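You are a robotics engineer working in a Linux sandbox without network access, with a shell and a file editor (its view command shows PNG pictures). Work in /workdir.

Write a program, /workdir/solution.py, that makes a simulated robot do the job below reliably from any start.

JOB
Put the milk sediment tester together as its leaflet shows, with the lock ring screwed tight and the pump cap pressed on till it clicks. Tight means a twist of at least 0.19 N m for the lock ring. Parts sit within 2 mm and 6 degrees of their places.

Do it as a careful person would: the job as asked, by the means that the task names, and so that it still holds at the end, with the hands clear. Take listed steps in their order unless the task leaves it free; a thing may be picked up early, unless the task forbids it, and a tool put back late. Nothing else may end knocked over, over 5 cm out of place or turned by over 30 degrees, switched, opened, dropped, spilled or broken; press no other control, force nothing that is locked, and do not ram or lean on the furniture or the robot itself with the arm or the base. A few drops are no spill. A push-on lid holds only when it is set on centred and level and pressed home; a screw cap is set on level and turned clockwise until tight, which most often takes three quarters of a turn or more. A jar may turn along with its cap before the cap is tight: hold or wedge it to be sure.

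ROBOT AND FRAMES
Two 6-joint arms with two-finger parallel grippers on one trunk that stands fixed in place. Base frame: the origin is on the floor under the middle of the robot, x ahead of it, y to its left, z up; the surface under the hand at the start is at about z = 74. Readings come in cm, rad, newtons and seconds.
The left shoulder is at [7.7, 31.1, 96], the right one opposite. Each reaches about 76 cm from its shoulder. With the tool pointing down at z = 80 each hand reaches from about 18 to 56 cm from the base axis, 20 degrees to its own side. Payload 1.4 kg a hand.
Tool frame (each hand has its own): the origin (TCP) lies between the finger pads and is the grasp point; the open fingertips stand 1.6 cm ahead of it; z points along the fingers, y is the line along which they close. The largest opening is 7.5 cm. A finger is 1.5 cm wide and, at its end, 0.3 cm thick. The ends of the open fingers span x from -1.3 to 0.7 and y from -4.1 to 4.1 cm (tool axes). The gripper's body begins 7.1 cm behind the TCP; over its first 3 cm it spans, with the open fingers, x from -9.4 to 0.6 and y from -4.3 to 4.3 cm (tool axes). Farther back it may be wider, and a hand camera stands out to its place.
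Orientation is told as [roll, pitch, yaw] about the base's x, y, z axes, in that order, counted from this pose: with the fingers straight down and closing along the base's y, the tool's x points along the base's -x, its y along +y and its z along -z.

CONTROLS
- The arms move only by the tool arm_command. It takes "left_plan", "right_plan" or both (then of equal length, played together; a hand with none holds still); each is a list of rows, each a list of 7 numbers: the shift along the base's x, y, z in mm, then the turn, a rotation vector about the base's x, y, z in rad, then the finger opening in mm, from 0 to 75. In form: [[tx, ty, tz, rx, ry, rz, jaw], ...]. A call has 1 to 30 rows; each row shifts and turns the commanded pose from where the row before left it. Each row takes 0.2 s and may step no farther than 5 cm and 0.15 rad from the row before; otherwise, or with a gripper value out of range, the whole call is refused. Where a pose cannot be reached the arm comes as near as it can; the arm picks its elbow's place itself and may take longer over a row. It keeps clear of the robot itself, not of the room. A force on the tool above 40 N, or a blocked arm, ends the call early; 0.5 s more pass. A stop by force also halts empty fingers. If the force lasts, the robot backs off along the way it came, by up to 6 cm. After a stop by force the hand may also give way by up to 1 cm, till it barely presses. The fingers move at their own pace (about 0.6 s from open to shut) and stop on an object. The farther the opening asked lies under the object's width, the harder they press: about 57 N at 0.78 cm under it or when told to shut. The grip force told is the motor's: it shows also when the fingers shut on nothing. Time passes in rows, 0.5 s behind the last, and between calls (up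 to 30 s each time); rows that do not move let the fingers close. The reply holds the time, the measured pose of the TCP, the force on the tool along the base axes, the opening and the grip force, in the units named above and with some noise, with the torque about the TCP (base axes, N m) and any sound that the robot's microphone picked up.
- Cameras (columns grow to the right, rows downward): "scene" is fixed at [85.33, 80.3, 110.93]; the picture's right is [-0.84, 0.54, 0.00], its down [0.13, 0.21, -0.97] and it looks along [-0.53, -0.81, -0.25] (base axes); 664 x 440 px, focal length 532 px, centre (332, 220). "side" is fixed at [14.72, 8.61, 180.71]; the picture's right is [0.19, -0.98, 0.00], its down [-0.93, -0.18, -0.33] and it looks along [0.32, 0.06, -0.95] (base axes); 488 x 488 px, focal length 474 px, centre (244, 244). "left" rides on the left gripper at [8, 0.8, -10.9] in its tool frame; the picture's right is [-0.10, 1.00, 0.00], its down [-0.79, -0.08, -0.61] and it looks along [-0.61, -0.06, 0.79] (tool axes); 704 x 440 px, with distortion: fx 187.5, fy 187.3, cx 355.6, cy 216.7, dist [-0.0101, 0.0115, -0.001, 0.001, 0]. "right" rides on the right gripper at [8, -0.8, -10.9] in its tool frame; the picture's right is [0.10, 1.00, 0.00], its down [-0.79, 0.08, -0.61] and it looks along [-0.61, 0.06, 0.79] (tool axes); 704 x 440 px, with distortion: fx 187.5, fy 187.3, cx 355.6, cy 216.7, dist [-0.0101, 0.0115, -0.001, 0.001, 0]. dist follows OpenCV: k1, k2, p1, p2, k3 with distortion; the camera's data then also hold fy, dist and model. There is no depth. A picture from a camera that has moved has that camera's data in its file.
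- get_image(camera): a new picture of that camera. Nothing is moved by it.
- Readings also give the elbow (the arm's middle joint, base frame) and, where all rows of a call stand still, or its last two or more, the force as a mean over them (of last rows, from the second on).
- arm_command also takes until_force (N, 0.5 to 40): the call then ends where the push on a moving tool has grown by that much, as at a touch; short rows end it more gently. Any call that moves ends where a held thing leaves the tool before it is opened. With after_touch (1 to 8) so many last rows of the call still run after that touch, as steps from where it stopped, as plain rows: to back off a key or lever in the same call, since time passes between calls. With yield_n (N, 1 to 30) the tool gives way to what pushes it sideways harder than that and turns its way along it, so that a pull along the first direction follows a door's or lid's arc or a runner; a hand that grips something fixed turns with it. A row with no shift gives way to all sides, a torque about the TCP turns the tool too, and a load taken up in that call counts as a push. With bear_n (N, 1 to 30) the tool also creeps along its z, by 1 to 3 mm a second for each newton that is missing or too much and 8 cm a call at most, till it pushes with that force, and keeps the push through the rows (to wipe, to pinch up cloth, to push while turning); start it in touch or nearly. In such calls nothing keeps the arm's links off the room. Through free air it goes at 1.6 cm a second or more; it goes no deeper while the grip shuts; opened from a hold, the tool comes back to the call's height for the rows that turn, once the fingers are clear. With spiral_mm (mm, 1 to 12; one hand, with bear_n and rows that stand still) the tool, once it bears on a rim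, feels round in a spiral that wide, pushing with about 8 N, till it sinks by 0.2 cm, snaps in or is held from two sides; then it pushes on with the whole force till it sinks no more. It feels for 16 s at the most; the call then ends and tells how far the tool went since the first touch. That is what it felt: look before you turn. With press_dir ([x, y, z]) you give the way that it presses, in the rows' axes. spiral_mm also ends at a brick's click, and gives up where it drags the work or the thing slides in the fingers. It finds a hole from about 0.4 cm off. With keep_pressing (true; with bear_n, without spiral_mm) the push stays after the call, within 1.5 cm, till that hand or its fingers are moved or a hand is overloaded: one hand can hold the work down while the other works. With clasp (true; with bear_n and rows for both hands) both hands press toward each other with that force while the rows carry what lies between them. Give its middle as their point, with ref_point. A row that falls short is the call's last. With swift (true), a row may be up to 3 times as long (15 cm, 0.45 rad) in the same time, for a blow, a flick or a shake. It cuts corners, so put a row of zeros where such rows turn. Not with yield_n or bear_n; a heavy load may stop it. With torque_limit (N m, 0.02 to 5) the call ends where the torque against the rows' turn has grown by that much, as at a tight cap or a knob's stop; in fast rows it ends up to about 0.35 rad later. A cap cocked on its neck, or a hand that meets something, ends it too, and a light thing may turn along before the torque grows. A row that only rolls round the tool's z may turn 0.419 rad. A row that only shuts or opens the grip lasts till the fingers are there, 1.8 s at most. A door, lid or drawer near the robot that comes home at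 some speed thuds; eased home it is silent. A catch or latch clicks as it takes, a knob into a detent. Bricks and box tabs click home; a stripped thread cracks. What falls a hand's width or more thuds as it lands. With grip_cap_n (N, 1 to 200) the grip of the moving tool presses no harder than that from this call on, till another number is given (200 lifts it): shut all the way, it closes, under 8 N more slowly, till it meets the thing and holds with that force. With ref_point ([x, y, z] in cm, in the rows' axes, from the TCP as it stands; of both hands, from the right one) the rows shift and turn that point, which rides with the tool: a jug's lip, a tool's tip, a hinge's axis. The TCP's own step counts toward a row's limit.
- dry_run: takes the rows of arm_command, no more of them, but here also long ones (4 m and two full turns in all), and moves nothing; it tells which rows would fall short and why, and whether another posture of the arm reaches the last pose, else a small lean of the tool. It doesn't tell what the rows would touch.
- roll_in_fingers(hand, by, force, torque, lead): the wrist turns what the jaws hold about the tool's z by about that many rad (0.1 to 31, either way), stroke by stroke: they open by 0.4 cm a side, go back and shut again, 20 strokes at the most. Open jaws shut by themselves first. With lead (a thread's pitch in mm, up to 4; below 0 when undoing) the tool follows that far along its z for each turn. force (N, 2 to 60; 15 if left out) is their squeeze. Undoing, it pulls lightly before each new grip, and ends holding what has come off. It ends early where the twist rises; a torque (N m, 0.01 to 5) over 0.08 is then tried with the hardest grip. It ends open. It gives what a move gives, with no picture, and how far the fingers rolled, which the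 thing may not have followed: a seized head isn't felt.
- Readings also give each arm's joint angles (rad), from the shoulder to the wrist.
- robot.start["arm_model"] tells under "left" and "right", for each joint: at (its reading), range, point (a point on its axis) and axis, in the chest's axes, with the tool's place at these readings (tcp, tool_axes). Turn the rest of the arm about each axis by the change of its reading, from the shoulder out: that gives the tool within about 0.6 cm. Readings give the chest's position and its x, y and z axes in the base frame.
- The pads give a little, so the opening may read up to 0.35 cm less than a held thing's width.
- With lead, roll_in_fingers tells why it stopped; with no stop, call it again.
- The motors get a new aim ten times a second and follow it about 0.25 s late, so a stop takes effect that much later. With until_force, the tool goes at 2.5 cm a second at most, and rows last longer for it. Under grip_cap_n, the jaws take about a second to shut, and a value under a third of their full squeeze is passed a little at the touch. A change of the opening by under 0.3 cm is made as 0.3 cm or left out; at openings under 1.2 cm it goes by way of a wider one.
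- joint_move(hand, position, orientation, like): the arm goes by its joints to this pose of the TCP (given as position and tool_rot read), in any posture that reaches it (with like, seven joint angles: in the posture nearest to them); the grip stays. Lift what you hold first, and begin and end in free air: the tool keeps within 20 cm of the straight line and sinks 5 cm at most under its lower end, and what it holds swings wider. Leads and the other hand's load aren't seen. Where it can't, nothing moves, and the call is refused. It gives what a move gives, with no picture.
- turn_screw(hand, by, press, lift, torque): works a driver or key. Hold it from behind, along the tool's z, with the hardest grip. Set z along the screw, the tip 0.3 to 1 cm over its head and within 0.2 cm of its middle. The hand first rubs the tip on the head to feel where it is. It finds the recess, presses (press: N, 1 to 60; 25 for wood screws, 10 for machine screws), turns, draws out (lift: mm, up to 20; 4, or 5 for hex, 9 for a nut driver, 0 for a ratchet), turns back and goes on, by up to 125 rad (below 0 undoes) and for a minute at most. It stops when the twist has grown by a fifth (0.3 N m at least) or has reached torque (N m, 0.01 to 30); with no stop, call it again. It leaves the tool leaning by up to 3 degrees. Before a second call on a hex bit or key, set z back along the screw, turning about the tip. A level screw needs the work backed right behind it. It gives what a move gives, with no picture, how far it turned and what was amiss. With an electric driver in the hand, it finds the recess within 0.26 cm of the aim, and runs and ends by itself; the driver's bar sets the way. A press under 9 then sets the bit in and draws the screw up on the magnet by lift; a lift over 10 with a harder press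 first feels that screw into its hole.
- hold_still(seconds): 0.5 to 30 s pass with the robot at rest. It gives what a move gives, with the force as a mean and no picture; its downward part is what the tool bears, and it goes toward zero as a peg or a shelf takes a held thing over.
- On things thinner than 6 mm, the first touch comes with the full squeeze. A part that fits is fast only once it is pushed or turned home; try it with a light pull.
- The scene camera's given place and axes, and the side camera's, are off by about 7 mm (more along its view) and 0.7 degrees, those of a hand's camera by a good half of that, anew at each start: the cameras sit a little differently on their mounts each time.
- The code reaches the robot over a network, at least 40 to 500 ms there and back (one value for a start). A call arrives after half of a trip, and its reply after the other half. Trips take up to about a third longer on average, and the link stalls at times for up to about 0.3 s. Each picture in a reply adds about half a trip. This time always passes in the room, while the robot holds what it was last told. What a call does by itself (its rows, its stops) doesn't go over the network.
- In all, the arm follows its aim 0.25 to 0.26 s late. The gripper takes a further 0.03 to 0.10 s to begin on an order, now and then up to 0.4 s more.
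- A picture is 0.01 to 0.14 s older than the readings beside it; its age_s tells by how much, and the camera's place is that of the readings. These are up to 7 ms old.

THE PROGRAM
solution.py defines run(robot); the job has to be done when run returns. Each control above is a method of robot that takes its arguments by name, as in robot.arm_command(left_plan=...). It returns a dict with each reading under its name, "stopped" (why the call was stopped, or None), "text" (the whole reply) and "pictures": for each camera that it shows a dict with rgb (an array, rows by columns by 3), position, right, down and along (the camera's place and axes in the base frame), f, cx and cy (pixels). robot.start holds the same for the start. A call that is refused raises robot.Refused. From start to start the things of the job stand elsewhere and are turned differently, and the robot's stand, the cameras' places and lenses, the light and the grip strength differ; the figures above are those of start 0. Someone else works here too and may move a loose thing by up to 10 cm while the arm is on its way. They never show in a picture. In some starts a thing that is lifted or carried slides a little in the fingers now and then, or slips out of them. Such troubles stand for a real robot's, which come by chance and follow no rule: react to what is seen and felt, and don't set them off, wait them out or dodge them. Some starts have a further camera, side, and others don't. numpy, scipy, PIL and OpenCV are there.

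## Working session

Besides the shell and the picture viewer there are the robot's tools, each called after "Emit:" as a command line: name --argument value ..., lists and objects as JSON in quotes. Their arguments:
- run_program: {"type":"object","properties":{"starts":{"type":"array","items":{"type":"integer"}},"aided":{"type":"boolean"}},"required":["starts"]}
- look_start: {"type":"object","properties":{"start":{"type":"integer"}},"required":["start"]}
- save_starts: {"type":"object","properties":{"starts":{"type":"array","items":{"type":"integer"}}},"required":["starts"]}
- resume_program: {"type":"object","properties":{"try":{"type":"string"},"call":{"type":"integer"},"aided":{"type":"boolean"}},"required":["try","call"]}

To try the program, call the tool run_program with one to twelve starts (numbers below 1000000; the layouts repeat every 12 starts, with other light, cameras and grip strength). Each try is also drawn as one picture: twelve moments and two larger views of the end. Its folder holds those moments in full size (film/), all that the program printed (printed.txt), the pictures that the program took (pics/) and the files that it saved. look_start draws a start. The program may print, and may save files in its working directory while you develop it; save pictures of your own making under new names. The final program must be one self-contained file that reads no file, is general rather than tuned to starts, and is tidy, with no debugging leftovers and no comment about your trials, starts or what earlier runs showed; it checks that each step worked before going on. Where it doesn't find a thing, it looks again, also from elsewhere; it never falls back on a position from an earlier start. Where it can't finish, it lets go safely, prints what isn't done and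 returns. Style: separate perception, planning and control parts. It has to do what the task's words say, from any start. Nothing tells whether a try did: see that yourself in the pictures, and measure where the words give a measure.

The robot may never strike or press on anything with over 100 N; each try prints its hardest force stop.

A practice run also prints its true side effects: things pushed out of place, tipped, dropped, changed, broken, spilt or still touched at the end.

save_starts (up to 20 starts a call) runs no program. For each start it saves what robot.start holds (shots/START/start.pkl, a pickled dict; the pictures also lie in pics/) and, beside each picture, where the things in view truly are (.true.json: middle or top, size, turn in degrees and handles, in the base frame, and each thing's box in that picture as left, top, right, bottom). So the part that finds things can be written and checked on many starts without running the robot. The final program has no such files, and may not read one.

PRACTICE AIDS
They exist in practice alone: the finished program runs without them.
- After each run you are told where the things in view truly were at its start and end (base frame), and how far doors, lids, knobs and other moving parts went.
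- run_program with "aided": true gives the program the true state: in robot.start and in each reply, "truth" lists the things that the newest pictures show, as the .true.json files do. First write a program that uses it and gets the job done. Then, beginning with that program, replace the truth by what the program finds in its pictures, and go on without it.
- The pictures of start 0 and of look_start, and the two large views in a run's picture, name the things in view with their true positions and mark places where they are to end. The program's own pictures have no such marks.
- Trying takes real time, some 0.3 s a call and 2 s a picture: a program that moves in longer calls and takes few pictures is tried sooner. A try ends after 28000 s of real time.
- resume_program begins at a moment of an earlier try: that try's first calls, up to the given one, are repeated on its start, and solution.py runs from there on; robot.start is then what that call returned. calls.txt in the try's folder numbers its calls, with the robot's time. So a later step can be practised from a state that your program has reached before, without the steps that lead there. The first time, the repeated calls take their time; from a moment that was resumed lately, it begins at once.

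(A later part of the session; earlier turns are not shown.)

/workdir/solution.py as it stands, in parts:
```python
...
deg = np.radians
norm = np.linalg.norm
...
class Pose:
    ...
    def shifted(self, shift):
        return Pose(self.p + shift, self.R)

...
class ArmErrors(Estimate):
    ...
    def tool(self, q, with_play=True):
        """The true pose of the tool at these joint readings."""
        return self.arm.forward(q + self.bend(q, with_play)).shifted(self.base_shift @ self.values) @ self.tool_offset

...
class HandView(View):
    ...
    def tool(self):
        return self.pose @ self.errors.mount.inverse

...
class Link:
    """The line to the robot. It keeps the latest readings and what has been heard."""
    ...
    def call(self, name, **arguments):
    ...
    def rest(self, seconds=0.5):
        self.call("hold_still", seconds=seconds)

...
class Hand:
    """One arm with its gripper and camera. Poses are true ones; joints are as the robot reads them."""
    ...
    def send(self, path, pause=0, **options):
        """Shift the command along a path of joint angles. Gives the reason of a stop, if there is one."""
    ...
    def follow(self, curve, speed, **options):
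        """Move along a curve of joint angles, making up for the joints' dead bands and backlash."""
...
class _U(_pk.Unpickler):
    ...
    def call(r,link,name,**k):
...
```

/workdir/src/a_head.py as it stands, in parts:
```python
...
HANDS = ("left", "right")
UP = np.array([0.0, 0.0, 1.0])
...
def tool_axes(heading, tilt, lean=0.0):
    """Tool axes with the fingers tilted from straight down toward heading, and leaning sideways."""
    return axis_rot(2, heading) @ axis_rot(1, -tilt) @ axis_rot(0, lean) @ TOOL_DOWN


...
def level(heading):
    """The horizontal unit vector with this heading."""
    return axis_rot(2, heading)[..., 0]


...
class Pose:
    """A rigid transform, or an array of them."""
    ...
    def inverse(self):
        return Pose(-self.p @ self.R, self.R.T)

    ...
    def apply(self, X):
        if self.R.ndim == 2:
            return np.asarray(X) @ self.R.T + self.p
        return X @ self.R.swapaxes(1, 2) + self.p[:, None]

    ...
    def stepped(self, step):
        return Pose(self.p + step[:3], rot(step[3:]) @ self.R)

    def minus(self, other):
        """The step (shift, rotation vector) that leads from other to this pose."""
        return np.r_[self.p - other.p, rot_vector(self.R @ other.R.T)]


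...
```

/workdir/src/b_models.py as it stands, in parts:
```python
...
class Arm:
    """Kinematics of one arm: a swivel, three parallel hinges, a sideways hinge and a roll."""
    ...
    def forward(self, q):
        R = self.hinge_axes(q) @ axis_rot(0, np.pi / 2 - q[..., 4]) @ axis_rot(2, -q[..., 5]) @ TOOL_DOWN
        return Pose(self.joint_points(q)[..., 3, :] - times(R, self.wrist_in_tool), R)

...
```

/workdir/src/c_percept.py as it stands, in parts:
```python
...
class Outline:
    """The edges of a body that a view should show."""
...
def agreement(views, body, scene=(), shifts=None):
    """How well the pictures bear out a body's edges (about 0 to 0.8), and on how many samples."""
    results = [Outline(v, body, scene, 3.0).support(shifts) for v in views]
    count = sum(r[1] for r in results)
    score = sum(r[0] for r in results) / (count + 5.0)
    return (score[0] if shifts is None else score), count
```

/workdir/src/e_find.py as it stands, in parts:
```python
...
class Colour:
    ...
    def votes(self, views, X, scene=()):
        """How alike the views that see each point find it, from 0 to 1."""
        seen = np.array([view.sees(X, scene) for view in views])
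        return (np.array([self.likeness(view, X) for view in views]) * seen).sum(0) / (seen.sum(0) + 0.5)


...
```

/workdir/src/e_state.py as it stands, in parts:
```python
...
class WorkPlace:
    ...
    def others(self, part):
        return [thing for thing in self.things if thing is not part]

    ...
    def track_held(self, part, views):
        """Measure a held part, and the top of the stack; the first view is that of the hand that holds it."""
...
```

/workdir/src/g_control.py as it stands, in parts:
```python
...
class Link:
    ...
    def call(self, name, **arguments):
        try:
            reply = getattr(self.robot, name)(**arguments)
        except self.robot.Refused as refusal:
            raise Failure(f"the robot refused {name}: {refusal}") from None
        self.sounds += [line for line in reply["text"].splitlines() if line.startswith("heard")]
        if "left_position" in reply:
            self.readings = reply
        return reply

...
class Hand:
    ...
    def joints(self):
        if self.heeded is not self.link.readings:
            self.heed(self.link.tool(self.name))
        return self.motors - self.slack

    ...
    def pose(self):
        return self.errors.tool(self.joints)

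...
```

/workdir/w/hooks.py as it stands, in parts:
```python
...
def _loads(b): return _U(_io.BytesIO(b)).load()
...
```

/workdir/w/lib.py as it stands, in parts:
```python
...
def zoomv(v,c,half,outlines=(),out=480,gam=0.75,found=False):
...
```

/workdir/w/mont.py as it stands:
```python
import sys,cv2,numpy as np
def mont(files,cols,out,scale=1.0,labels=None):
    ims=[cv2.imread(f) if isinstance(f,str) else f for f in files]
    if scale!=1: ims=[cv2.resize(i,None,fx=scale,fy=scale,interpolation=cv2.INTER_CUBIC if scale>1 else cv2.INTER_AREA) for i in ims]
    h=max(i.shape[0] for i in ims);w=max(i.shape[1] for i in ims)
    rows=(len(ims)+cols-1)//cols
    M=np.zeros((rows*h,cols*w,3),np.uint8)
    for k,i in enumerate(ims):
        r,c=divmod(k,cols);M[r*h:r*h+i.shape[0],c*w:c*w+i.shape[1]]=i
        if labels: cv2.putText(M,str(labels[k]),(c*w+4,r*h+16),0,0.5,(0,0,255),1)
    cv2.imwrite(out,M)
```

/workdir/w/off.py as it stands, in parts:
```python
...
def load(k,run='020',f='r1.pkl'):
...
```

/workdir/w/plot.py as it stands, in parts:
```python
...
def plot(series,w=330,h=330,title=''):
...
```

```bash
cd /workdir/w; cat > dbg.py <<'E'
from lib import *
import time
exec(compile(open('/workdir/w/hooks.py').read(),'hooks','exec'))
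_CONST={id(v):k for k,v in list(globals().items()) if isinstance(v,(Turned,Group,Colour)) or k=='_new'}
def records(f):
    out=[]
    with open(f,'rb') as fh:
        while True:
            try: out.append(pickle.load(fh))
            except (EOFError,pickle.UnpicklingError): return out
def rundir(r): return glob.glob(f'/workdir/runs/{r}')[0]
_SN={}
def snap(r,n):
    if r not in _SN: _SN[r]={s[0]:s for s in records(rundir(r)+'/snaps.pkl')}
    s=_SN[r][n];P,a,k=_loads(s[2]);return P,a,k,s[3]
def rec(r): return records(rundir(r)+'/rec.pkl')
START=pickle.load(open('/workdir/shots/5/start.pkl','rb'))
ARMS={n:Arm(START['arm_model'][n],np.array(START['chest position'])) for n in HANDS}
def rpose(r,n):
    roll,pitch,yaw=r[n+'_tool_rot'];return Pose(r[n+'_position'],tool_axes(yaw,-pitch,roll))
E
cat > t21.py <<'E'
from dbg import *
R=rec(sys.argv[1]);n=sys.argv[2];arm=ARMS[n];cmd=None
lo,hi=map(int,sys.argv[3:5])
for i,name,k,r in R:
    if n+'_position' not in r: continue
    if cmd is None: cmd=rpose(r,n);qp=qc0=arm.inverse(cmd)
    rows=k.get(n+'_plan',[])
    for row in rows: cmd=cmd.stepped(np.array(row[:6])*np.repeat([.1,1],3))
    if r.get('stopped'): cmd=rpose(r,n)
    q=arm.inverse(rpose(r,n));qc=arm.inverse(cmd)
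    if lo<=i<=hi: print(i,len(rows),'dc',np.degrees(qc-qc0),'dq',np.degrees(q-qp),'c-q',np.degrees(qc-q))
    qp,qc0=q,qc
E
python3 t21.py 022_start5 right 184 240
```

```text
185 4 dc [-0.83  1.17 -1.86  0.85 -0.74 -0.45] dq [-0.44  0.29 -2.2   1.2  -0.47 -0.38] c-q [-0.36  0.38 -0.04 -0.14 -0.32 -0.06]
186 4 dc [-0.15  0.42  0.51 -0.65 -0.03  0.31] dq [-0.34  0.15  0.83 -0.86 -0.23  0.13] c-q [-0.17  0.65 -0.36  0.07 -0.12  0.12]
187 4 dc [ 0.83  0.26 -0.79  0.77  0.86 -0.3 ] dq [ 0.4   0.76 -1.    1.18  0.51 -0.09] c-q [ 0.26  0.15 -0.15 -0.35  0.24 -0.09]
188 4 dc [ 0.16 -0.93  0.69 -0.98  0.1   0.21] dq [ 0.32 -0.31  0.4  -0.96  0.12  0.  ] c-q [ 0.1  -0.46  0.14 -0.37  0.22  0.11]
191 4 dc [-0.74 -0.3   0.27  0.49  0.09  0.17] dq [-0.29 -0.42  0.51 -0.    0.38  0.09] c-q [-0.35 -0.34 -0.1   0.12 -0.07  0.2 ]
192 4 dc [-0.23  0.69 -0.71  0.29 -1.   -0.31] dq [-0.35  0.07 -0.24  0.24 -0.72 -0.06] c-q [-0.23  0.28 -0.56  0.17 -0.34 -0.05]
193 4 dc [ 0.75  0.17 -0.23  0.05 -0.01 -0.02] dq [ 0.42  0.08 -0.33  0.16 -0.13  0.03] c-q [ 0.11  0.36 -0.46  0.06 -0.23 -0.1 ]
194 4 dc [ 0.06  0.08  0.34 -0.39  0.78 -0.05] dq [ 0.06  0.06  0.23 -0.53  0.21 -0.01] c-q [ 0.11  0.38 -0.35  0.2   0.35 -0.14]
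197 4 dc [-0.65 -0.38  0.17  0.54  0.3   0.28] dq [-0.29  0.08 -0.17  0.68  0.27 -0.09] c-q [-0.25 -0.08  0.    0.06  0.38  0.23]
198 4 dc [-0.09  0.26  0.01 -0.58  0.12  0.09] dq [-0.05 -0.09  0.23 -0.32  0.23 -0.01] c-q [-0.3   0.27 -0.22 -0.21  0.27  0.34]
199 4 dc [-0.04  0.24 -0.46  0.1  -0.77  0.11] dq [-0.18  0.24 -0.3   0.02 -0.25  0.2 ] c-q [-0.16  0.27 -0.38 -0.12 -0.25  0.25]
200 4 dc [ 0.77 -0.55  0.32 -0.01 -0.26 -0.34] dq [ 0.45 -0.07  0.08 -0.01 -0.24 -0.01] c-q [ 0.16 -0.21 -0.14 -0.13 -0.27 -0.08]
203 4 dc [ 0.09 -0.07  0.1   0.19  0.74 -0.11] dq [ 0.21  0.03  0.01  0.02  0.45 -0.18] c-q [ 0.04 -0.3  -0.05  0.04  0.03 -0.01]
204 4 dc [-0.77 -0.05 -0.32  0.07  0.04  0.3 ] dq [-0.41 -0.09  0.01  0.03  0.19  0.15] c-q [-0.32 -0.26 -0.38  0.09 -0.12  0.14]
205 4 dc [-0.08  0.27 -0.09  0.   -0.81 -0.32] dq [-0.04  0.    0.04 -0.05 -0.44 -0.03] c-q [-0.36  0.01 -0.51  0.14 -0.49 -0.15]
206 4 dc [-0.04  0.24 -0.13  0.05 -0.11 -0.05] dq [-0.17 -0.03  0.05 -0.09 -0.22  0.06] c-q [-0.23  0.28 -0.69  0.28 -0.38 -0.26]
209 4 dc [ 0.78 -0.55  0.47 -0.38  0.74 -0.07] dq [ 0.31  0.03 -0.22  0.41  0.07 -0.31] c-q [ 0.25 -0.3  -0.   -0.52  0.29 -0.02]
210 4 dc [ 0.18  0.49  0.03 -0.29  0.44  0.4 ] dq [ 0.33  0.05 -0.02 -0.02  0.44  0.14] c-q [ 0.1   0.15  0.05 -0.79  0.29  0.25]
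211 4 dc [-0.79  0.05  0.05 -0.28 -0.34  0.04] dq [-0.43  0.03  0.09 -0.64 -0.03  0.15] c-q [-0.26  0.17  0.01 -0.42 -0.01  0.14]
212 4 dc [-0.08 -0.01 -0.26  0.64 -0.08 -0.36] dq [-0.26  0.05 -0.12  0.1  -0.12 -0.23] c-q [-0.08  0.11 -0.13  0.12  0.03  0.  ]
215 4 dc [ 0.83 -0.61  0.44  0.37 -0.52  0.42] dq [ 0.56 -0.12  0.31  0.3  -0.29  0.12] c-q [ 0.19 -0.38 -0.01  0.19 -0.2   0.31]
216 4 dc [-0.49  0.17 -0.48  0.03 -0.14  0.  ] dq [-0.19 -0.07  0.14  0.01 -0.08  0.12] c-q [-0.11 -0.14 -0.62  0.21 -0.26  0.19]
217 4 dc [-0.18  0.38 -0.38  0.02 -0.06 -0.36] dq [-0.09  0.15 -0.87  0.27 -0.07 -0.06] c-q [-0.2   0.1  -0.13 -0.04 -0.24 -0.11]
218 4 dc [-0.09 -0.4   0.73 -0.53  0.57 -0.06] dq [-0.1  -0.11  0.65 -0.58  0.14 -0.13] c-q [-0.19 -0.2  -0.05  0.02  0.18 -0.04]
221 4 dc [ 0.7  -0.18  0.15  0.49  0.39  0.4 ] dq [ 0.39  0.04 -0.05  0.58  0.35  0.16] c-q [ 0.12 -0.42  0.16 -0.07  0.22  0.19]
222 4 dc [ 0.02  0.16 -0.34 -0.59  0.07 -0.3 ] dq [ 0.13 -0.05  0.08 -0.22  0.23 -0.21] c-q [ 0.01 -0.21 -0.26 -0.44  0.06  0.1 ]
223 4 dc [-0.74  0.37 -0.18 -0.09 -0.81  0.4 ] dq [-0.4   0.01 -0.13 -0.34 -0.32  0.42] c-q [-0.33  0.14 -0.32 -0.19 -0.44  0.09]
224 4 dc [-0.07  0.06 -0.06  0.54 -0.24 -0.51] dq [-0.16  0.2  -0.43  0.61 -0.55 -0.44] c-q [-0.24 -0.01  0.05 -0.25 -0.13  0.03]
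227 4 dc [ 0.72 -0.78  1.02 -0.73  1.    0.4 ] dq [ 0.42 -0.26  1.01 -0.61  0.61  0.14] c-q [ 0.07 -0.52  0.06 -0.37  0.26  0.29]
228 4 dc [-0.45  0.46 -0.72  0.46  0.16  0.02] dq [-0.27  0.02 -0.06  0.02  0.06  0.22] c-q [-0.12 -0.08 -0.6   0.07  0.35  0.09]
229 4 dc [-0.1   0.1  -0.42  0.15  0.09 -0.44] dq [-0.06 -0.05 -0.07 -0.16  0.16 -0.26] c-q [-0.16  0.06 -0.96  0.38  0.28 -0.09]
230 4 dc [-0.04  0.1  -0.35  0.32 -0.73  0.31] dq [-0.02 -0.1  -0.8   0.55 -0.28  0.03] c-q [-0.18  0.25 -0.51  0.15 -0.17  0.19]
231 9 dc [-0.05  0.33  1.84 -2.21 -0.14 -0.23] dq [-0.04  0.19  1.24 -1.74  0.02  0.01] c-q [-0.19  0.4   0.09 -0.32 -0.33 -0.06]
234 5 dc [ 0.77 -1.06  1.07 -0.47  0.57  0.31] dq [ 0.35 -0.3   0.83 -0.57  0.14  0.15] c-q [ 0.24 -0.36  0.32 -0.21  0.1   0.1 ]
237 4 dc [ 0.14 -0.15  0.41 -0.28  0.08  0.13] dq [ 0.16 -0.03  0.01  0.02  0.02  0.04] c-q [ 0.22 -0.48  0.73 -0.51  0.16  0.19]
240 4 dc [ 0.05 -0.18  0.31 -0.13  0.02  0.01] dq [ 0.06 -0.17  0.29 -0.11 -0.03 -0.05] c-q [ 0.21 -0.5   0.75 -0.53  0.21  0.25]
```

```bash
cd /workdir; cat > w/x1.py <<'E'
def run(robot):
    import pickle
    link=Link(robot);h=Hand(link,'right');h.other=Hand(link,'left');out=[]
    q0=h.arm.inverse(Pose((48,-14,92),tool_axes(deg(35),deg(30))))
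    h.follow([q0],3);link.rest(2);q0=h.joints
    def go(a,b,tag):
        h.send([a,b]);r=link.readings
        out.append((tag,b-q0,h.arm.inverse(link.tool('right'))-q0,np.array(r['right_joint angles'])[[0,1,3,4,5,6]]-q0,r['time']))
    for j in range(5):
        cur=q0.copy()
        for d in [1]*14+[0]*2+[-1]*28+[0]*2+[1]*14:
            nxt=cur.copy();nxt[j]+=deg(0.07)*d;go(cur,nxt,j);cur=nxt
    pickle.dump(out,open('x1.pkl','wb'))
E
cat src/*.py w/x1.py > solution.py; cat w/plot.py | head -30; python3 -c "import matplotlib; print(matplotlib.__version__)"
```

```text
import numpy as np,cv2
def plot(series,w=330,h=330,title=''):
    im=np.full((h,w,3),255,np.uint8);A=np.vstack([np.c_[x,y] for x,y in series]);lo,hi=A.min(0),A.max(0);sp=np.maximum(hi-lo,1e-9)
    for k,(x,y) in enumerate(series):
        P=np.c_[10+(np.array(x)-lo[0])/sp[0]*(w-20),h-10-(np.array(y)-lo[1])/sp[1]*(h-40)].astype(np.int32)
        c=[(200,0,0),(0,0,220),(0,150,0),(0,130,200),(150,0,150),(0,0,0)][k%6]
        cv2.polylines(im,[P],False,c,1,cv2.LINE_AA)
        for p in P: cv2.circle(im,tuple(p.tolist()),2,c,-1)
    cv2.putText(im,'%s x[%.2f,%.2f] y[%.2f,%.2f]'%(title,lo[0],hi[0],lo[1],hi[1]),(3,14),0,.42,(0,0,0),1,cv2.LINE_AA)
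    return imTraceback (most recent call last):
  File "<string>", line 1, in <module>
    import matplotlib; print(matplotlib.__version__)
    ^^^^^^^^^^^^^^^^^
ModuleNotFoundError: No module named 'matplotlib'
```

Emit:
run_program --starts '[5]' --aided true

```text
start 5: the program ran to its end; ended at 271 s after 302 calls; force stops 0; side effects: none; picture: runs/023_start5/film.png
truly, at the start (base frame, cm): drain insert middle [61.4, -13.3, 75.1], turned 22.0 degrees; sieve disc middle [50.4, 4.3, 76.7], turned -92.0 degrees; seal ring middle [53.7, 13.7, 74.7], turned 133.0 degrees; filter pad middle [42.8, 4.2, 76.4], turned -89.0 degrees; tester barrel middle [54.9, -35.5, 79.0], turned -140.0 degrees; lock ring middle [39.8, -15.3, 76.2], turned 7.0 degrees; pump cap middle [44.7, -28.2, 76.4], turned 99.0 degrees; test sample middle [39.0, 41.0, 78.0], turned -90.0 degrees; test sample middle [39.0, 33.5, 78.0], turned -90.0 degrees; test sample middle [39.0, 48.5, 78.0], turned -90.0 degrees; test sample middle [46.5, 41.0, 78.0], turned -90.0 degrees; test sample middle [46.5, 33.5, 78.0], turned -90.0 degrees; test sample middle [46.5, 48.5, 78.0], turned -90.0 degrees; test sample middle [54.0, 33.5, 78.0], turned -90.0 degrees; test sample middle [54.0, 48.5, 78.0], turned -90.0 degrees; clamp knob middle [46.0, -52.5, 75.1], turned -90.0 degrees
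truly, at the end (base frame, cm): drain insert middle [61.4, -13.3, 75.1], turned 22.0 degrees; sieve disc middle [50.4, 4.3, 76.7], turned -92.0 degrees; seal ring middle [53.7, 13.7, 74.7], turned 133.0 degrees; filter pad middle [42.8, 4.2, 76.4], turned -89.0 degrees; tester barrel middle [54.9, -35.5, 79.0], turned -140.0 degrees; lock ring middle [39.8, -15.3, 76.2], turned 7.0 degrees; pump cap middle [44.7, -28.2, 76.4], turned 99.0 degrees; test sample middle [39.0, 41.0, 78.0], turned -90.0 degrees; test sample middle [39.0, 33.5, 78.0], turned -90.0 degrees; test sample middle [39.0, 48.5, 78.0], turned -90.0 degrees; test sample middle [46.5, 41.0, 78.0], turned -90.0 degrees; test sample middle [46.5, 33.5, 78.0], turned -90.0 degrees; test sample middle [46.5, 48.5, 78.0], turned -90.0 degrees; leaflet middle [78.3, -16.3, 87.3], turned -82.0 degrees; test sample middle [54.0, 33.5, 78.0], turned -90.0 degrees; test sample middle [54.0, 48.5, 78.0], turned -90.0 degrees
```

```bash
cd /workdir/w; cat > t22.py <<'E'
from dbg import *
from plot import plot
out=pickle.load(open('/workdir/runs/023_start5/x1.pkl','rb'));ims=[]
for j in range(5):
    A=[o for o in out if o[0]==j];c=np.degrees([o[1][j] for o in A]);q=np.degrees([o[2] for o in A]);t=np.arange(len(A))
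    q=q-q[0]
    ims.append(plot([(t,c),(t,q[:,j])]+[(t,q[:,k]) for k in range(5) if k!=j and abs(k-j)==1],400,300,'J%d'%(j+1)))
mont(ims,3,'a.png')
E
python3 t22.py
```

```text
(no output)
```

View /workdir/w/a.png

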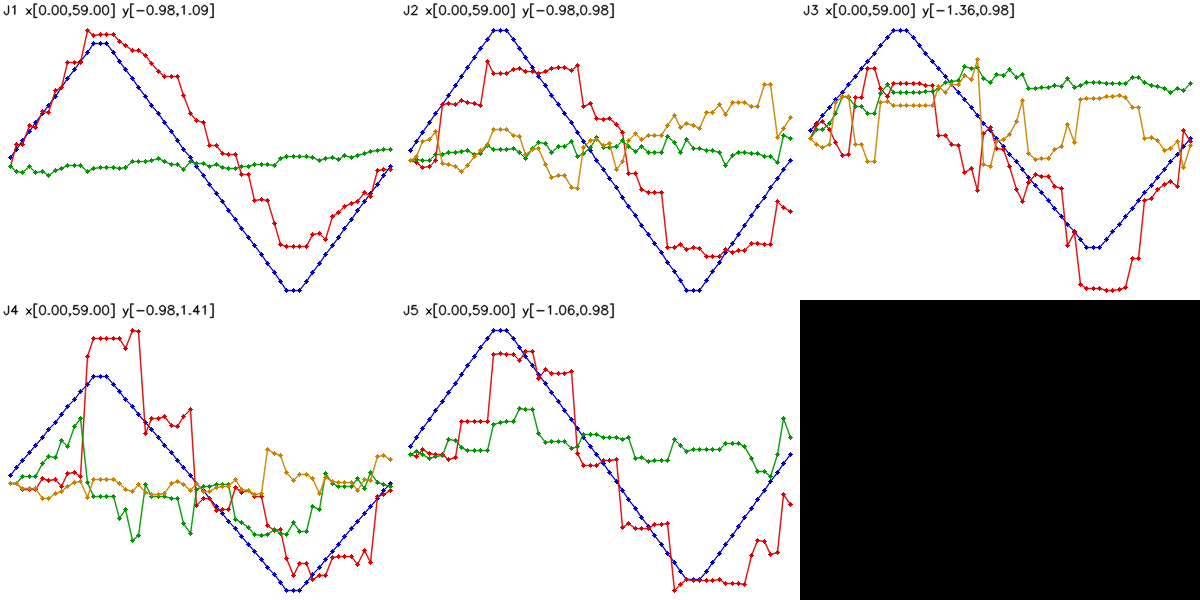

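```bash
cd /workdir; python3 - <<'E'
s=open('w/x1.py').read()
s=s.replace("h.send([a,b]);","h.send([a,b+np.r_[0,0,0,0,0,0.05],b]);")
open('w/x1.py','w').write(s)
E
cat src/*.py w/x1.py > solution.py; sed -i 's#023_start5#%s#; s#x1.pkl'"'"',#x1.pkl'"'"'%sys.argv[1],#' w/t22.py
```

```text
(no output)
```

Emit:
run_program --starts '[5]' --aided true

```text
start 5: the program ran to its end; ended at 332 s after 302 calls; force stops 0; side effects: none; picture: runs/024_start5/film.png
truly, at the start (base frame, cm): drain insert middle [61.4, -13.3, 75.1], turned 22.0 degrees; sieve disc middle [50.4, 4.3, 76.7], turned -92.0 degrees; seal ring middle [53.7, 13.7, 74.7], turned 133.0 degrees; filter pad middle [42.8, 4.2, 76.4], turned -89.0 degrees; tester barrel middle [54.9, -35.5, 79.0], turned -140.0 degrees; lock ring middle [39.8, -15.3, 76.2], turned 7.0 degrees; pump cap middle [44.7, -28.2, 76.4], turned 99.0 degrees; test sample middle [39.0, 41.0, 78.0], turned -90.0 degrees; test sample middle [39.0, 33.5, 78.0], turned -90.0 degrees; test sample middle [39.0, 48.5, 78.0], turned -90.0 degrees; test sample middle [46.5, 41.0, 78.0], turned -90.0 degrees; test sample middle [46.5, 33.5, 78.0], turned -90.0 degrees; test sample middle [46.5, 48.5, 78.0], turned -90.0 degrees; test sample middle [54.0, 33.5, 78.0], turned -90.0 degrees; test sample middle [54.0, 48.5, 78.0], turned -90.0 degrees; clamp knob middle [46.0, -52.5, 75.1], turned -90.0 degrees
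truly, at the end (base frame, cm): drain insert middle [61.4, -13.3, 75.1], turned 22.0 degrees; sieve disc middle [50.4, 4.3, 76.7], turned -92.0 degrees; seal ring middle [53.7, 13.7, 74.7], turned 133.0 degrees; filter pad middle [42.8, 4.2, 76.4], turned -89.0 degrees; tester barrel middle [54.9, -35.5, 79.0], turned -140.0 degrees; lock ring middle [39.8, -15.3, 76.2], turned 7.0 degrees; pump cap middle [44.7, -28.2, 76.4], turned 99.0 degrees; test sample middle [39.0, 41.0, 78.0], turned -90.0 degrees; test sample middle [39.0, 33.5, 78.0], turned -90.0 degrees; test sample middle [39.0, 48.5, 78.0], turned -90.0 degrees; test sample middle [46.5, 41.0, 78.0], turned -90.0 degrees; test sample middle [46.5, 33.5, 78.0], turned -90.0 degrees; test sample middle [46.5, 48.5, 78.0], turned -90.0 degrees; leaflet middle [78.3, -16.3, 87.3], turned -82.0 degrees; test sample middle [54.0, 33.5, 78.0], turned -90.0 degrees; test sample middle [54.0, 48.5, 78.0], turned -90.0 degrees
```

```bash
cd /workdir/w; python3 t22.py 024_start5
```

```text
(no output)
```

View /workdir/w/a.png

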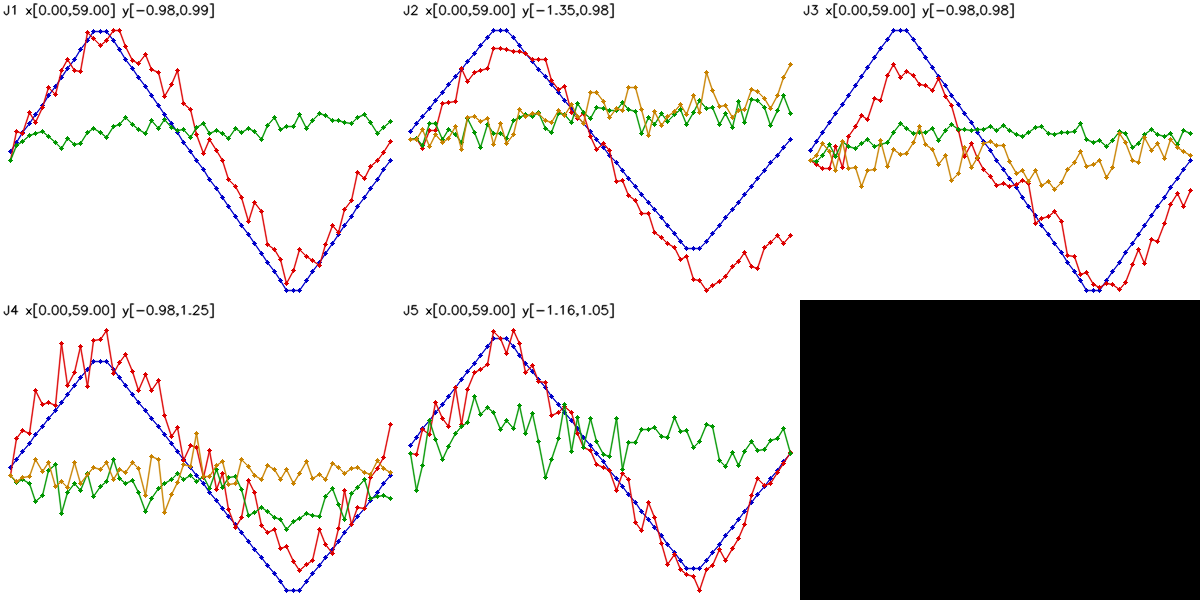

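```bash
cd /workdir/w; cat > t23.py <<'E'
from dbg import *
from plot import plot
arm=ARMS['right'];q0=arm.inverse(Pose((48,-14,92),tool_axes(deg(35),deg(30))));ims=[];ims2=[]
for run in sys.argv[1:]:
    out=pickle.load(open(f'/workdir/runs/{run}_start5/x1.pkl','rb'))
    B=np.array([level(deg(19)),level(deg(109)),UP])
    e=np.array([arm.forward(q0+o[2]).minus(arm.forward(q0+o[1])) for o in out]);p=e[:,:3]@B.T*10;r=np.degrees(e[:,3:]@B.T);t=np.arange(len(e))
    ims.append(plot([(t,p[:,k]) for k in range(3)],1200,300,'pos mm (fwd blue, side red, up green)'))
    print(run,'rms diff lag1,2,4,8 pos',[np.sqrt(((p[l:]-p[:-l])**2).mean(0)) for l in (1,2,4,8)],'rot',[np.sqrt(((r[l:]-r[:-l])**2).mean(0)) for l in (1,2,4,8)])
mont(ims,1,'a.png')
E
python3 t23.py 023 024
```

```text
023 rms diff lag1,2,4,8 pos [array([0.36, 0.45, 0.51]), array([0.43, 0.5 , 0.65]), array([0.54, 0.54, 0.89]), array([0.6 , 0.7 , 1.16])] rot [array([0.07, 0.12, 0.07]), array([0.09, 0.14, 0.09]), array([0.12, 0.17, 0.1 ]), array([0.14, 0.19, 0.13])]
024 rms diff lag1,2,4,8 pos [array([0.49, 0.84, 0.54]), array([0.53, 0.91, 0.69]), array([0.54, 0.87, 0.84]), array([0.64, 0.93, 1.06])] rot [array([0.12, 0.14, 0.18]), array([0.13, 0.15, 0.18]), array([0.12, 0.16, 0.17]), array([0.12, 0.18, 0.18])]
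```

View /workdir/w/a.png

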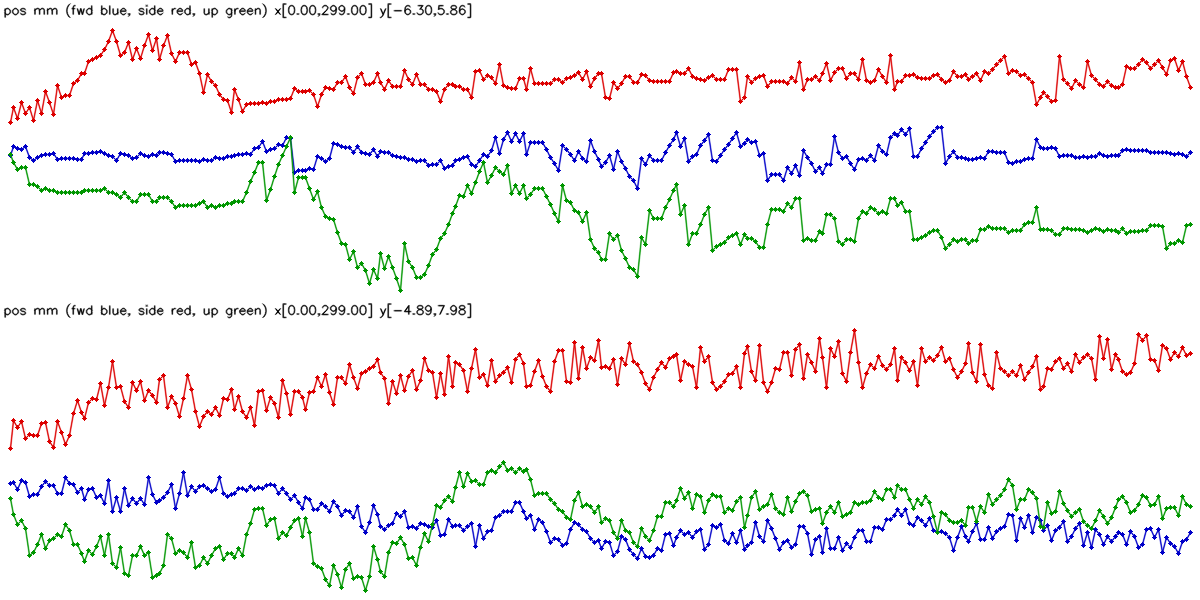

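```bash
cd /workdir/w; cat > t24.py <<'E'
from dbg import *
E=[]
for n in list(range(28,59))+list(range(66,70))+list(range(77,90)):
    try: P,(part,views),k,T=snap('022_start5',n)
    except ValueError: continue
    if len(views)<2: continue
    v=views[0];before=v.tool@part.in_hand;P.track_held(part,views);h=v.joints[0]
    B=np.array([level(h),level(h+np.pi/2),UP]);E.append(B@(part.pose.p-before.p)*10)
E=np.array(E);print(E.T.round(1));print(E.std(0))
E
export OMP_NUM_THREADS=1; time python3 t24.py
```

```text
[[-0.2  0.1 -0.2  0.1 -0.2  0.2 -0.1  0.5 -0.1 -0.3 -0.1 -0.1  0.3 -0.4  0.3  0.  -0.   0.1 -0.2 -0.1 -0.2  0.1 -0.2  0.3  0.1 -0.4  0.3 -0.4  0.   0.3 -0.1 -0.2  0.3 -0.1  0.1  0.2  0.   0.1 -0.1
   0.1  0.2 -0.2  0.2]
 [ 0.4 -0.6  0.5 -0.3 -0.6 -0.3 -0.  -0.   0.3  0.5  0.2  0.1 -1.   0.2  0.6 -0.5 -0.4 -0.2  0.3  0.3  0.4 -0.8  0.4 -0.8  0.5  0.7  0.2 -0.1 -0.3 -0.6 -0.3 -0.8 -0.  -0.  -0.3  0.3  0.2  0.4 -0.4
   0.2  0.2  0.1  0.1]
 [-0.3 -0.2 -0.   0.4 -0.2  0.   0.1 -0.4  0.   0.5 -0.1  0.2 -0.3  0.1  0.4  0.  -0.5  0.2  0.  -0.   0.4 -0.1 -0.  -0.2  0.2  0.   0.2  0.1 -0.  -0.4  0.1 -0.1  0.2 -0.5 -0.1 -0.1 -0.1  0.4 -0.2
  -0.3  0.3 -0.4  0.2]]
[0.21 0.43 0.25]
real	0m20.077s
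user	0m19.099s
sys	0m0.459s
```

```bash
cd /workdir; cat > w/x2.py <<'E'
def run(robot):
    import pickle
    link=Link(robot);h=Hand(link,'right');h.other=Hand(link,'left');out=[];arm=h.arm
    q0=arm.inverse(Pose((48,-14,92),tool_axes(deg(35),deg(30))))
    h.follow([q0],3);link.rest(2);home=arm.forward(h.joints);rng=np.random.default_rng(1)
    B=np.array([level(deg(19)),level(deg(109)),UP]);st={'trail':np.zeros(6),'ct':np.zeros(3)}
    def cart(d,pause):
        plan=[[*(10*d).tolist(),0,0,0,75]]+[[0,0,0,0,0,0,75]]*pause
        link.call('arm_command',right_plan=plan)
    def v_plain(e,k): cart(0.9*e,2)
    def v_cart(e,k,D=np.array([0.03,0.11,0.17])):
        b=B@e;m0=arm.forward(h.motors).p;slack=B@(m0-arm.forward(h.joints).p)
        s=np.sign(b)*np.minimum(np.abs(b)/np.array([0.05,0.04,0.1]),1)**2
        lead=np.abs(s)*(np.sign(s)*D-st['ct']);lead[1]+=abs(s[1])*(np.sign(s[1])*0.17-slack[1])*0.8
        d=0.75*b+lead;cart(B.T@d,2);h.joints
        st['ct']=(st['ct']+d-B@(arm.forward(h.motors).p-m0)).clip(-D,D)
    def v_joint(e,k,wig=False):
        D=deg([0.12,0.17,0.1,0.08,0.08,0.08]);q=h.joints;m0=h.motors
        dq=arm.inverse(arm.forward(q).shifted(e))-q
        s=np.sign(dq)*np.minimum(np.abs(dq)/deg([0.04,0.08,0.1,0.15,0.15,0.3]),1)**2
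        d=0.75*dq+np.abs(s)*(np.sign(s)*D-st['trail'])+0.8*np.abs(s)*(np.sign(s)*h.BACKLASH-h.slack)
        h.send([q,q+d+np.r_[0,0,0,0,0,0.04],q+d] if wig else [q,q+d],pause=2);h.joints
        st['trail']=(st['trail']+d-(h.motors-m0)).clip(-D,D)
    for name,f in (('plain',v_plain),('cart',v_cart),('joint',v_joint),('jointw',lambda e,k:v_joint(e,k,True))):
        for trial in range(14):
            goal=home.p+rng.normal(0,0.2,3)
            es=[]
            for k in range(7):
                e=goal-arm.forward(h.joints).p;es.append(B@e)
                f(e,k)
            es.append(B@(goal-arm.forward(h.joints).p));out.append((name,np.array(es)))
    pickle.dump(out,open('x2.pkl','wb'))
    for name in dict(out):
        E=np.array([o[1] for o in out if o[0]==name])*10;print(name);print(np.sqrt((E**2).mean(0)).T.round(2))
        ok=(norm(E[...,:2],axis=2)<0.35)&(np.abs(E[...,2])<1);print('first ok',[int(o.argmax()) if o.any() else 9 for o in ok])
E
cat src/*.py w/x2.py > solution.py
```

```text
(no output)
```

Emit:
run_program --starts '[5]' --aided true

```text
start 5: the program ran to its end; ended at 529 s after 394 calls; force stops 0; side effects: none; picture: runs/025_start5/film.png
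truly, at the start (base frame, cm): drain insert middle [61.4, -13.3, 75.1], turned 22.0 degrees; sieve disc middle [50.4, 4.3, 76.7], turned -92.0 degrees; seal ring middle [53.7, 13.7, 74.7], turned 133.0 degrees; filter pad middle [42.8, 4.2, 76.4], turned -89.0 degrees; tester barrel middle [54.9, -35.5, 79.0], turned -140.0 degrees; lock ring middle [39.8, -15.3, 76.2], turned 7.0 degrees; pump cap middle [44.7, -28.2, 76.4], turned 99.0 degrees; test sample middle [39.0, 41.0, 78.0], turned -90.0 degrees; test sample middle [39.0, 33.5, 78.0], turned -90.0 degrees; test sample middle [39.0, 48.5, 78.0], turned -90.0 degrees; test sample middle [46.5, 41.0, 78.0], turned -90.0 degrees; test sample middle [46.5, 33.5, 78.0], turned -90.0 degrees; test sample middle [46.5, 48.5, 78.0], turned -90.0 degrees; test sample middle [54.0, 33.5, 78.0], turned -90.0 degrees; test sample middle [54.0, 48.5, 78.0], turned -90.0 degrees; clamp knob middle [46.0, -52.5, 75.1], turned -90.0 degrees
truly, at the end (base frame, cm): drain insert middle [61.4, -13.3, 75.1], turned 22.0 degrees; sieve disc middle [50.4, 4.3, 76.7], turned -92.0 degrees; seal ring middle [53.7, 13.7, 74.7], turned 133.0 degrees; filter pad middle [42.8, 4.2, 76.4], turned -89.0 degrees; tester barrel middle [54.9, -35.5, 79.0], turned -140.0 degrees; lock ring middle [39.8, -15.3, 76.2], turned 7.0 degrees; pump cap middle [44.7, -28.2, 76.4], turned 99.0 degrees; test sample middle [39.0, 41.0, 78.0], turned -90.0 degrees; test sample middle [39.0, 33.5, 78.0], turned -90.0 degrees; test sample middle [39.0, 48.5, 78.0], turned -90.0 degrees; test sample middle [46.5, 41.0, 78.0], turned -90.0 degrees; test sample middle [46.5, 33.5, 78.0], turned -90.0 degrees; test sample middle [46.5, 48.5, 78.0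], turned -90.0 degrees; leaflet middle [78.3, -16.3, 87.3], turned -82.0 degrees; test sample middle [54.0, 33.5, 78.0], turned -90.0 degrees; test sample middle [54.0, 48.5, 78.0], turned -90.0 degrees
plain
[[3.53 0.81 0.58 0.74 0.54 0.34 0.29 0.31]
 [2.45 2.15 0.73 0.5  0.35 0.36 0.36 0.36]
 [1.41 2.27 1.35 1.02 0.77 0.76 0.78 0.8 ]]
first ok [9, 9, 4, 2, 9, 5, 9, 5, 2, 2, 6, 9, 9, 9]
cart
[[2.08 1.28 0.85 0.52 0.48 0.54 0.61 0.46]
 [2.01 0.69 0.49 0.68 0.59 0.23 0.41 0.42]
 [2.52 2.18 1.87 1.04 0.74 0.63 0.67 0.73]]
first ok [9, 5, 2, 3, 4, 9, 9, 3, 3, 9, 9, 7, 5, 5]
joint
[[1.75 1.43 0.88 0.7  0.61 0.69 0.46 0.64]
 [3.   0.67 0.5  0.55 0.5  0.23 0.35 0.33]
 [3.98 2.6  1.18 0.76 1.07 1.02 0.81 1.04]]
first ok [5, 7, 2, 9, 9, 9, 2, 5, 6, 9, 3, 9, 5, 9]
jointw
[[2.37 0.82 0.63 0.49 0.5  0.42 0.54 0.64]
 [1.52 1.   0.55 0.43 0.43 0.47 0.39 0.4 ]
 [3.44 1.72 1.14 0.83 0.67 0.77 0.64 0.78]]
first ok [9, 7, 4, 3, 3, 9, 1, 9, 2, 3, 9, 7, 9, 6]
```

```bash
cd /workdir/w; cat > t25.py <<'E'
from dbg import *
# show snapshots: run n1 n2 ...
ims=[]
for n in map(int,sys.argv[2:]):
    P,a,k,T=snap(sys.argv[1],n);name=_SN[sys.argv[1]][n][1];part,views=a[:2]
    r=getattr(P,name)(*a,**k);sc=P.others(part)
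    print(n,name,r if name!='search' else r[0],'edges %.2f n=%.0f'%agreement(views,part,sc),'colour %.2f'%part.colour.votes(views,part.pose.apply(part.probes),sc).mean())
    for v in views[:2]:
        o=[Outline(v,b,P.things) for b in P.things]
        ims.append(zoomv(v,part.middle,max(4,part.shape.height*.7),o,400))
mont(ims,min(len(ims),4),'a.png')
E
export OMP_NUM_THREADS=1; python3 t25.py 022_start5 95 96 26 31 44 21
```

```text
Traceback (most recent call last):
  File "/workdir/w/t25.py", line 5, in <module>
    P,a,k,T=snap(sys.argv[1],n);name=_SN[sys.argv[1]][n][1];part,views=a[:2]
                                     ^^^
NameError: name '_SN' is not defined
```

View /workdir/w/a.png

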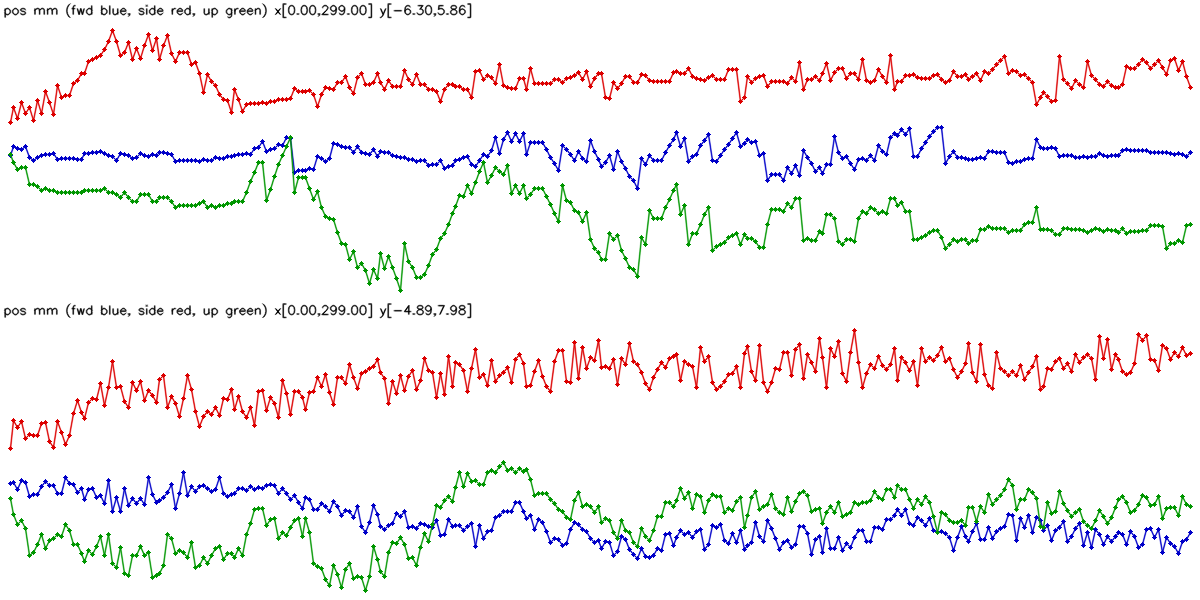

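```bash
cd /workdir/w; sed -i 's/_SN/SN/g' dbg.py t25.py; echo 'S_=_S;loads=_loads' >> dbg.py; export OMP_NUM_THREADS=1; python3 t25.py 022_start5 95 96 26 31 44 21 && echo ok
```

```text
95 track True edges 0.79 n=57 colour 0.63
96 track False edges 0.58 n=63 colour 0.00
26 track_held 1.2 edges 0.75 n=46 colour 0.40
31 track_held 1.0501251162424905 edges 0.63 n=85 colour 0.54
44 track_held 1.0387737844398623 edges 0.62 n=81 colour 0.51
21 inspect 1.2 edges 0.70 n=235 colour 0.63
ok
```

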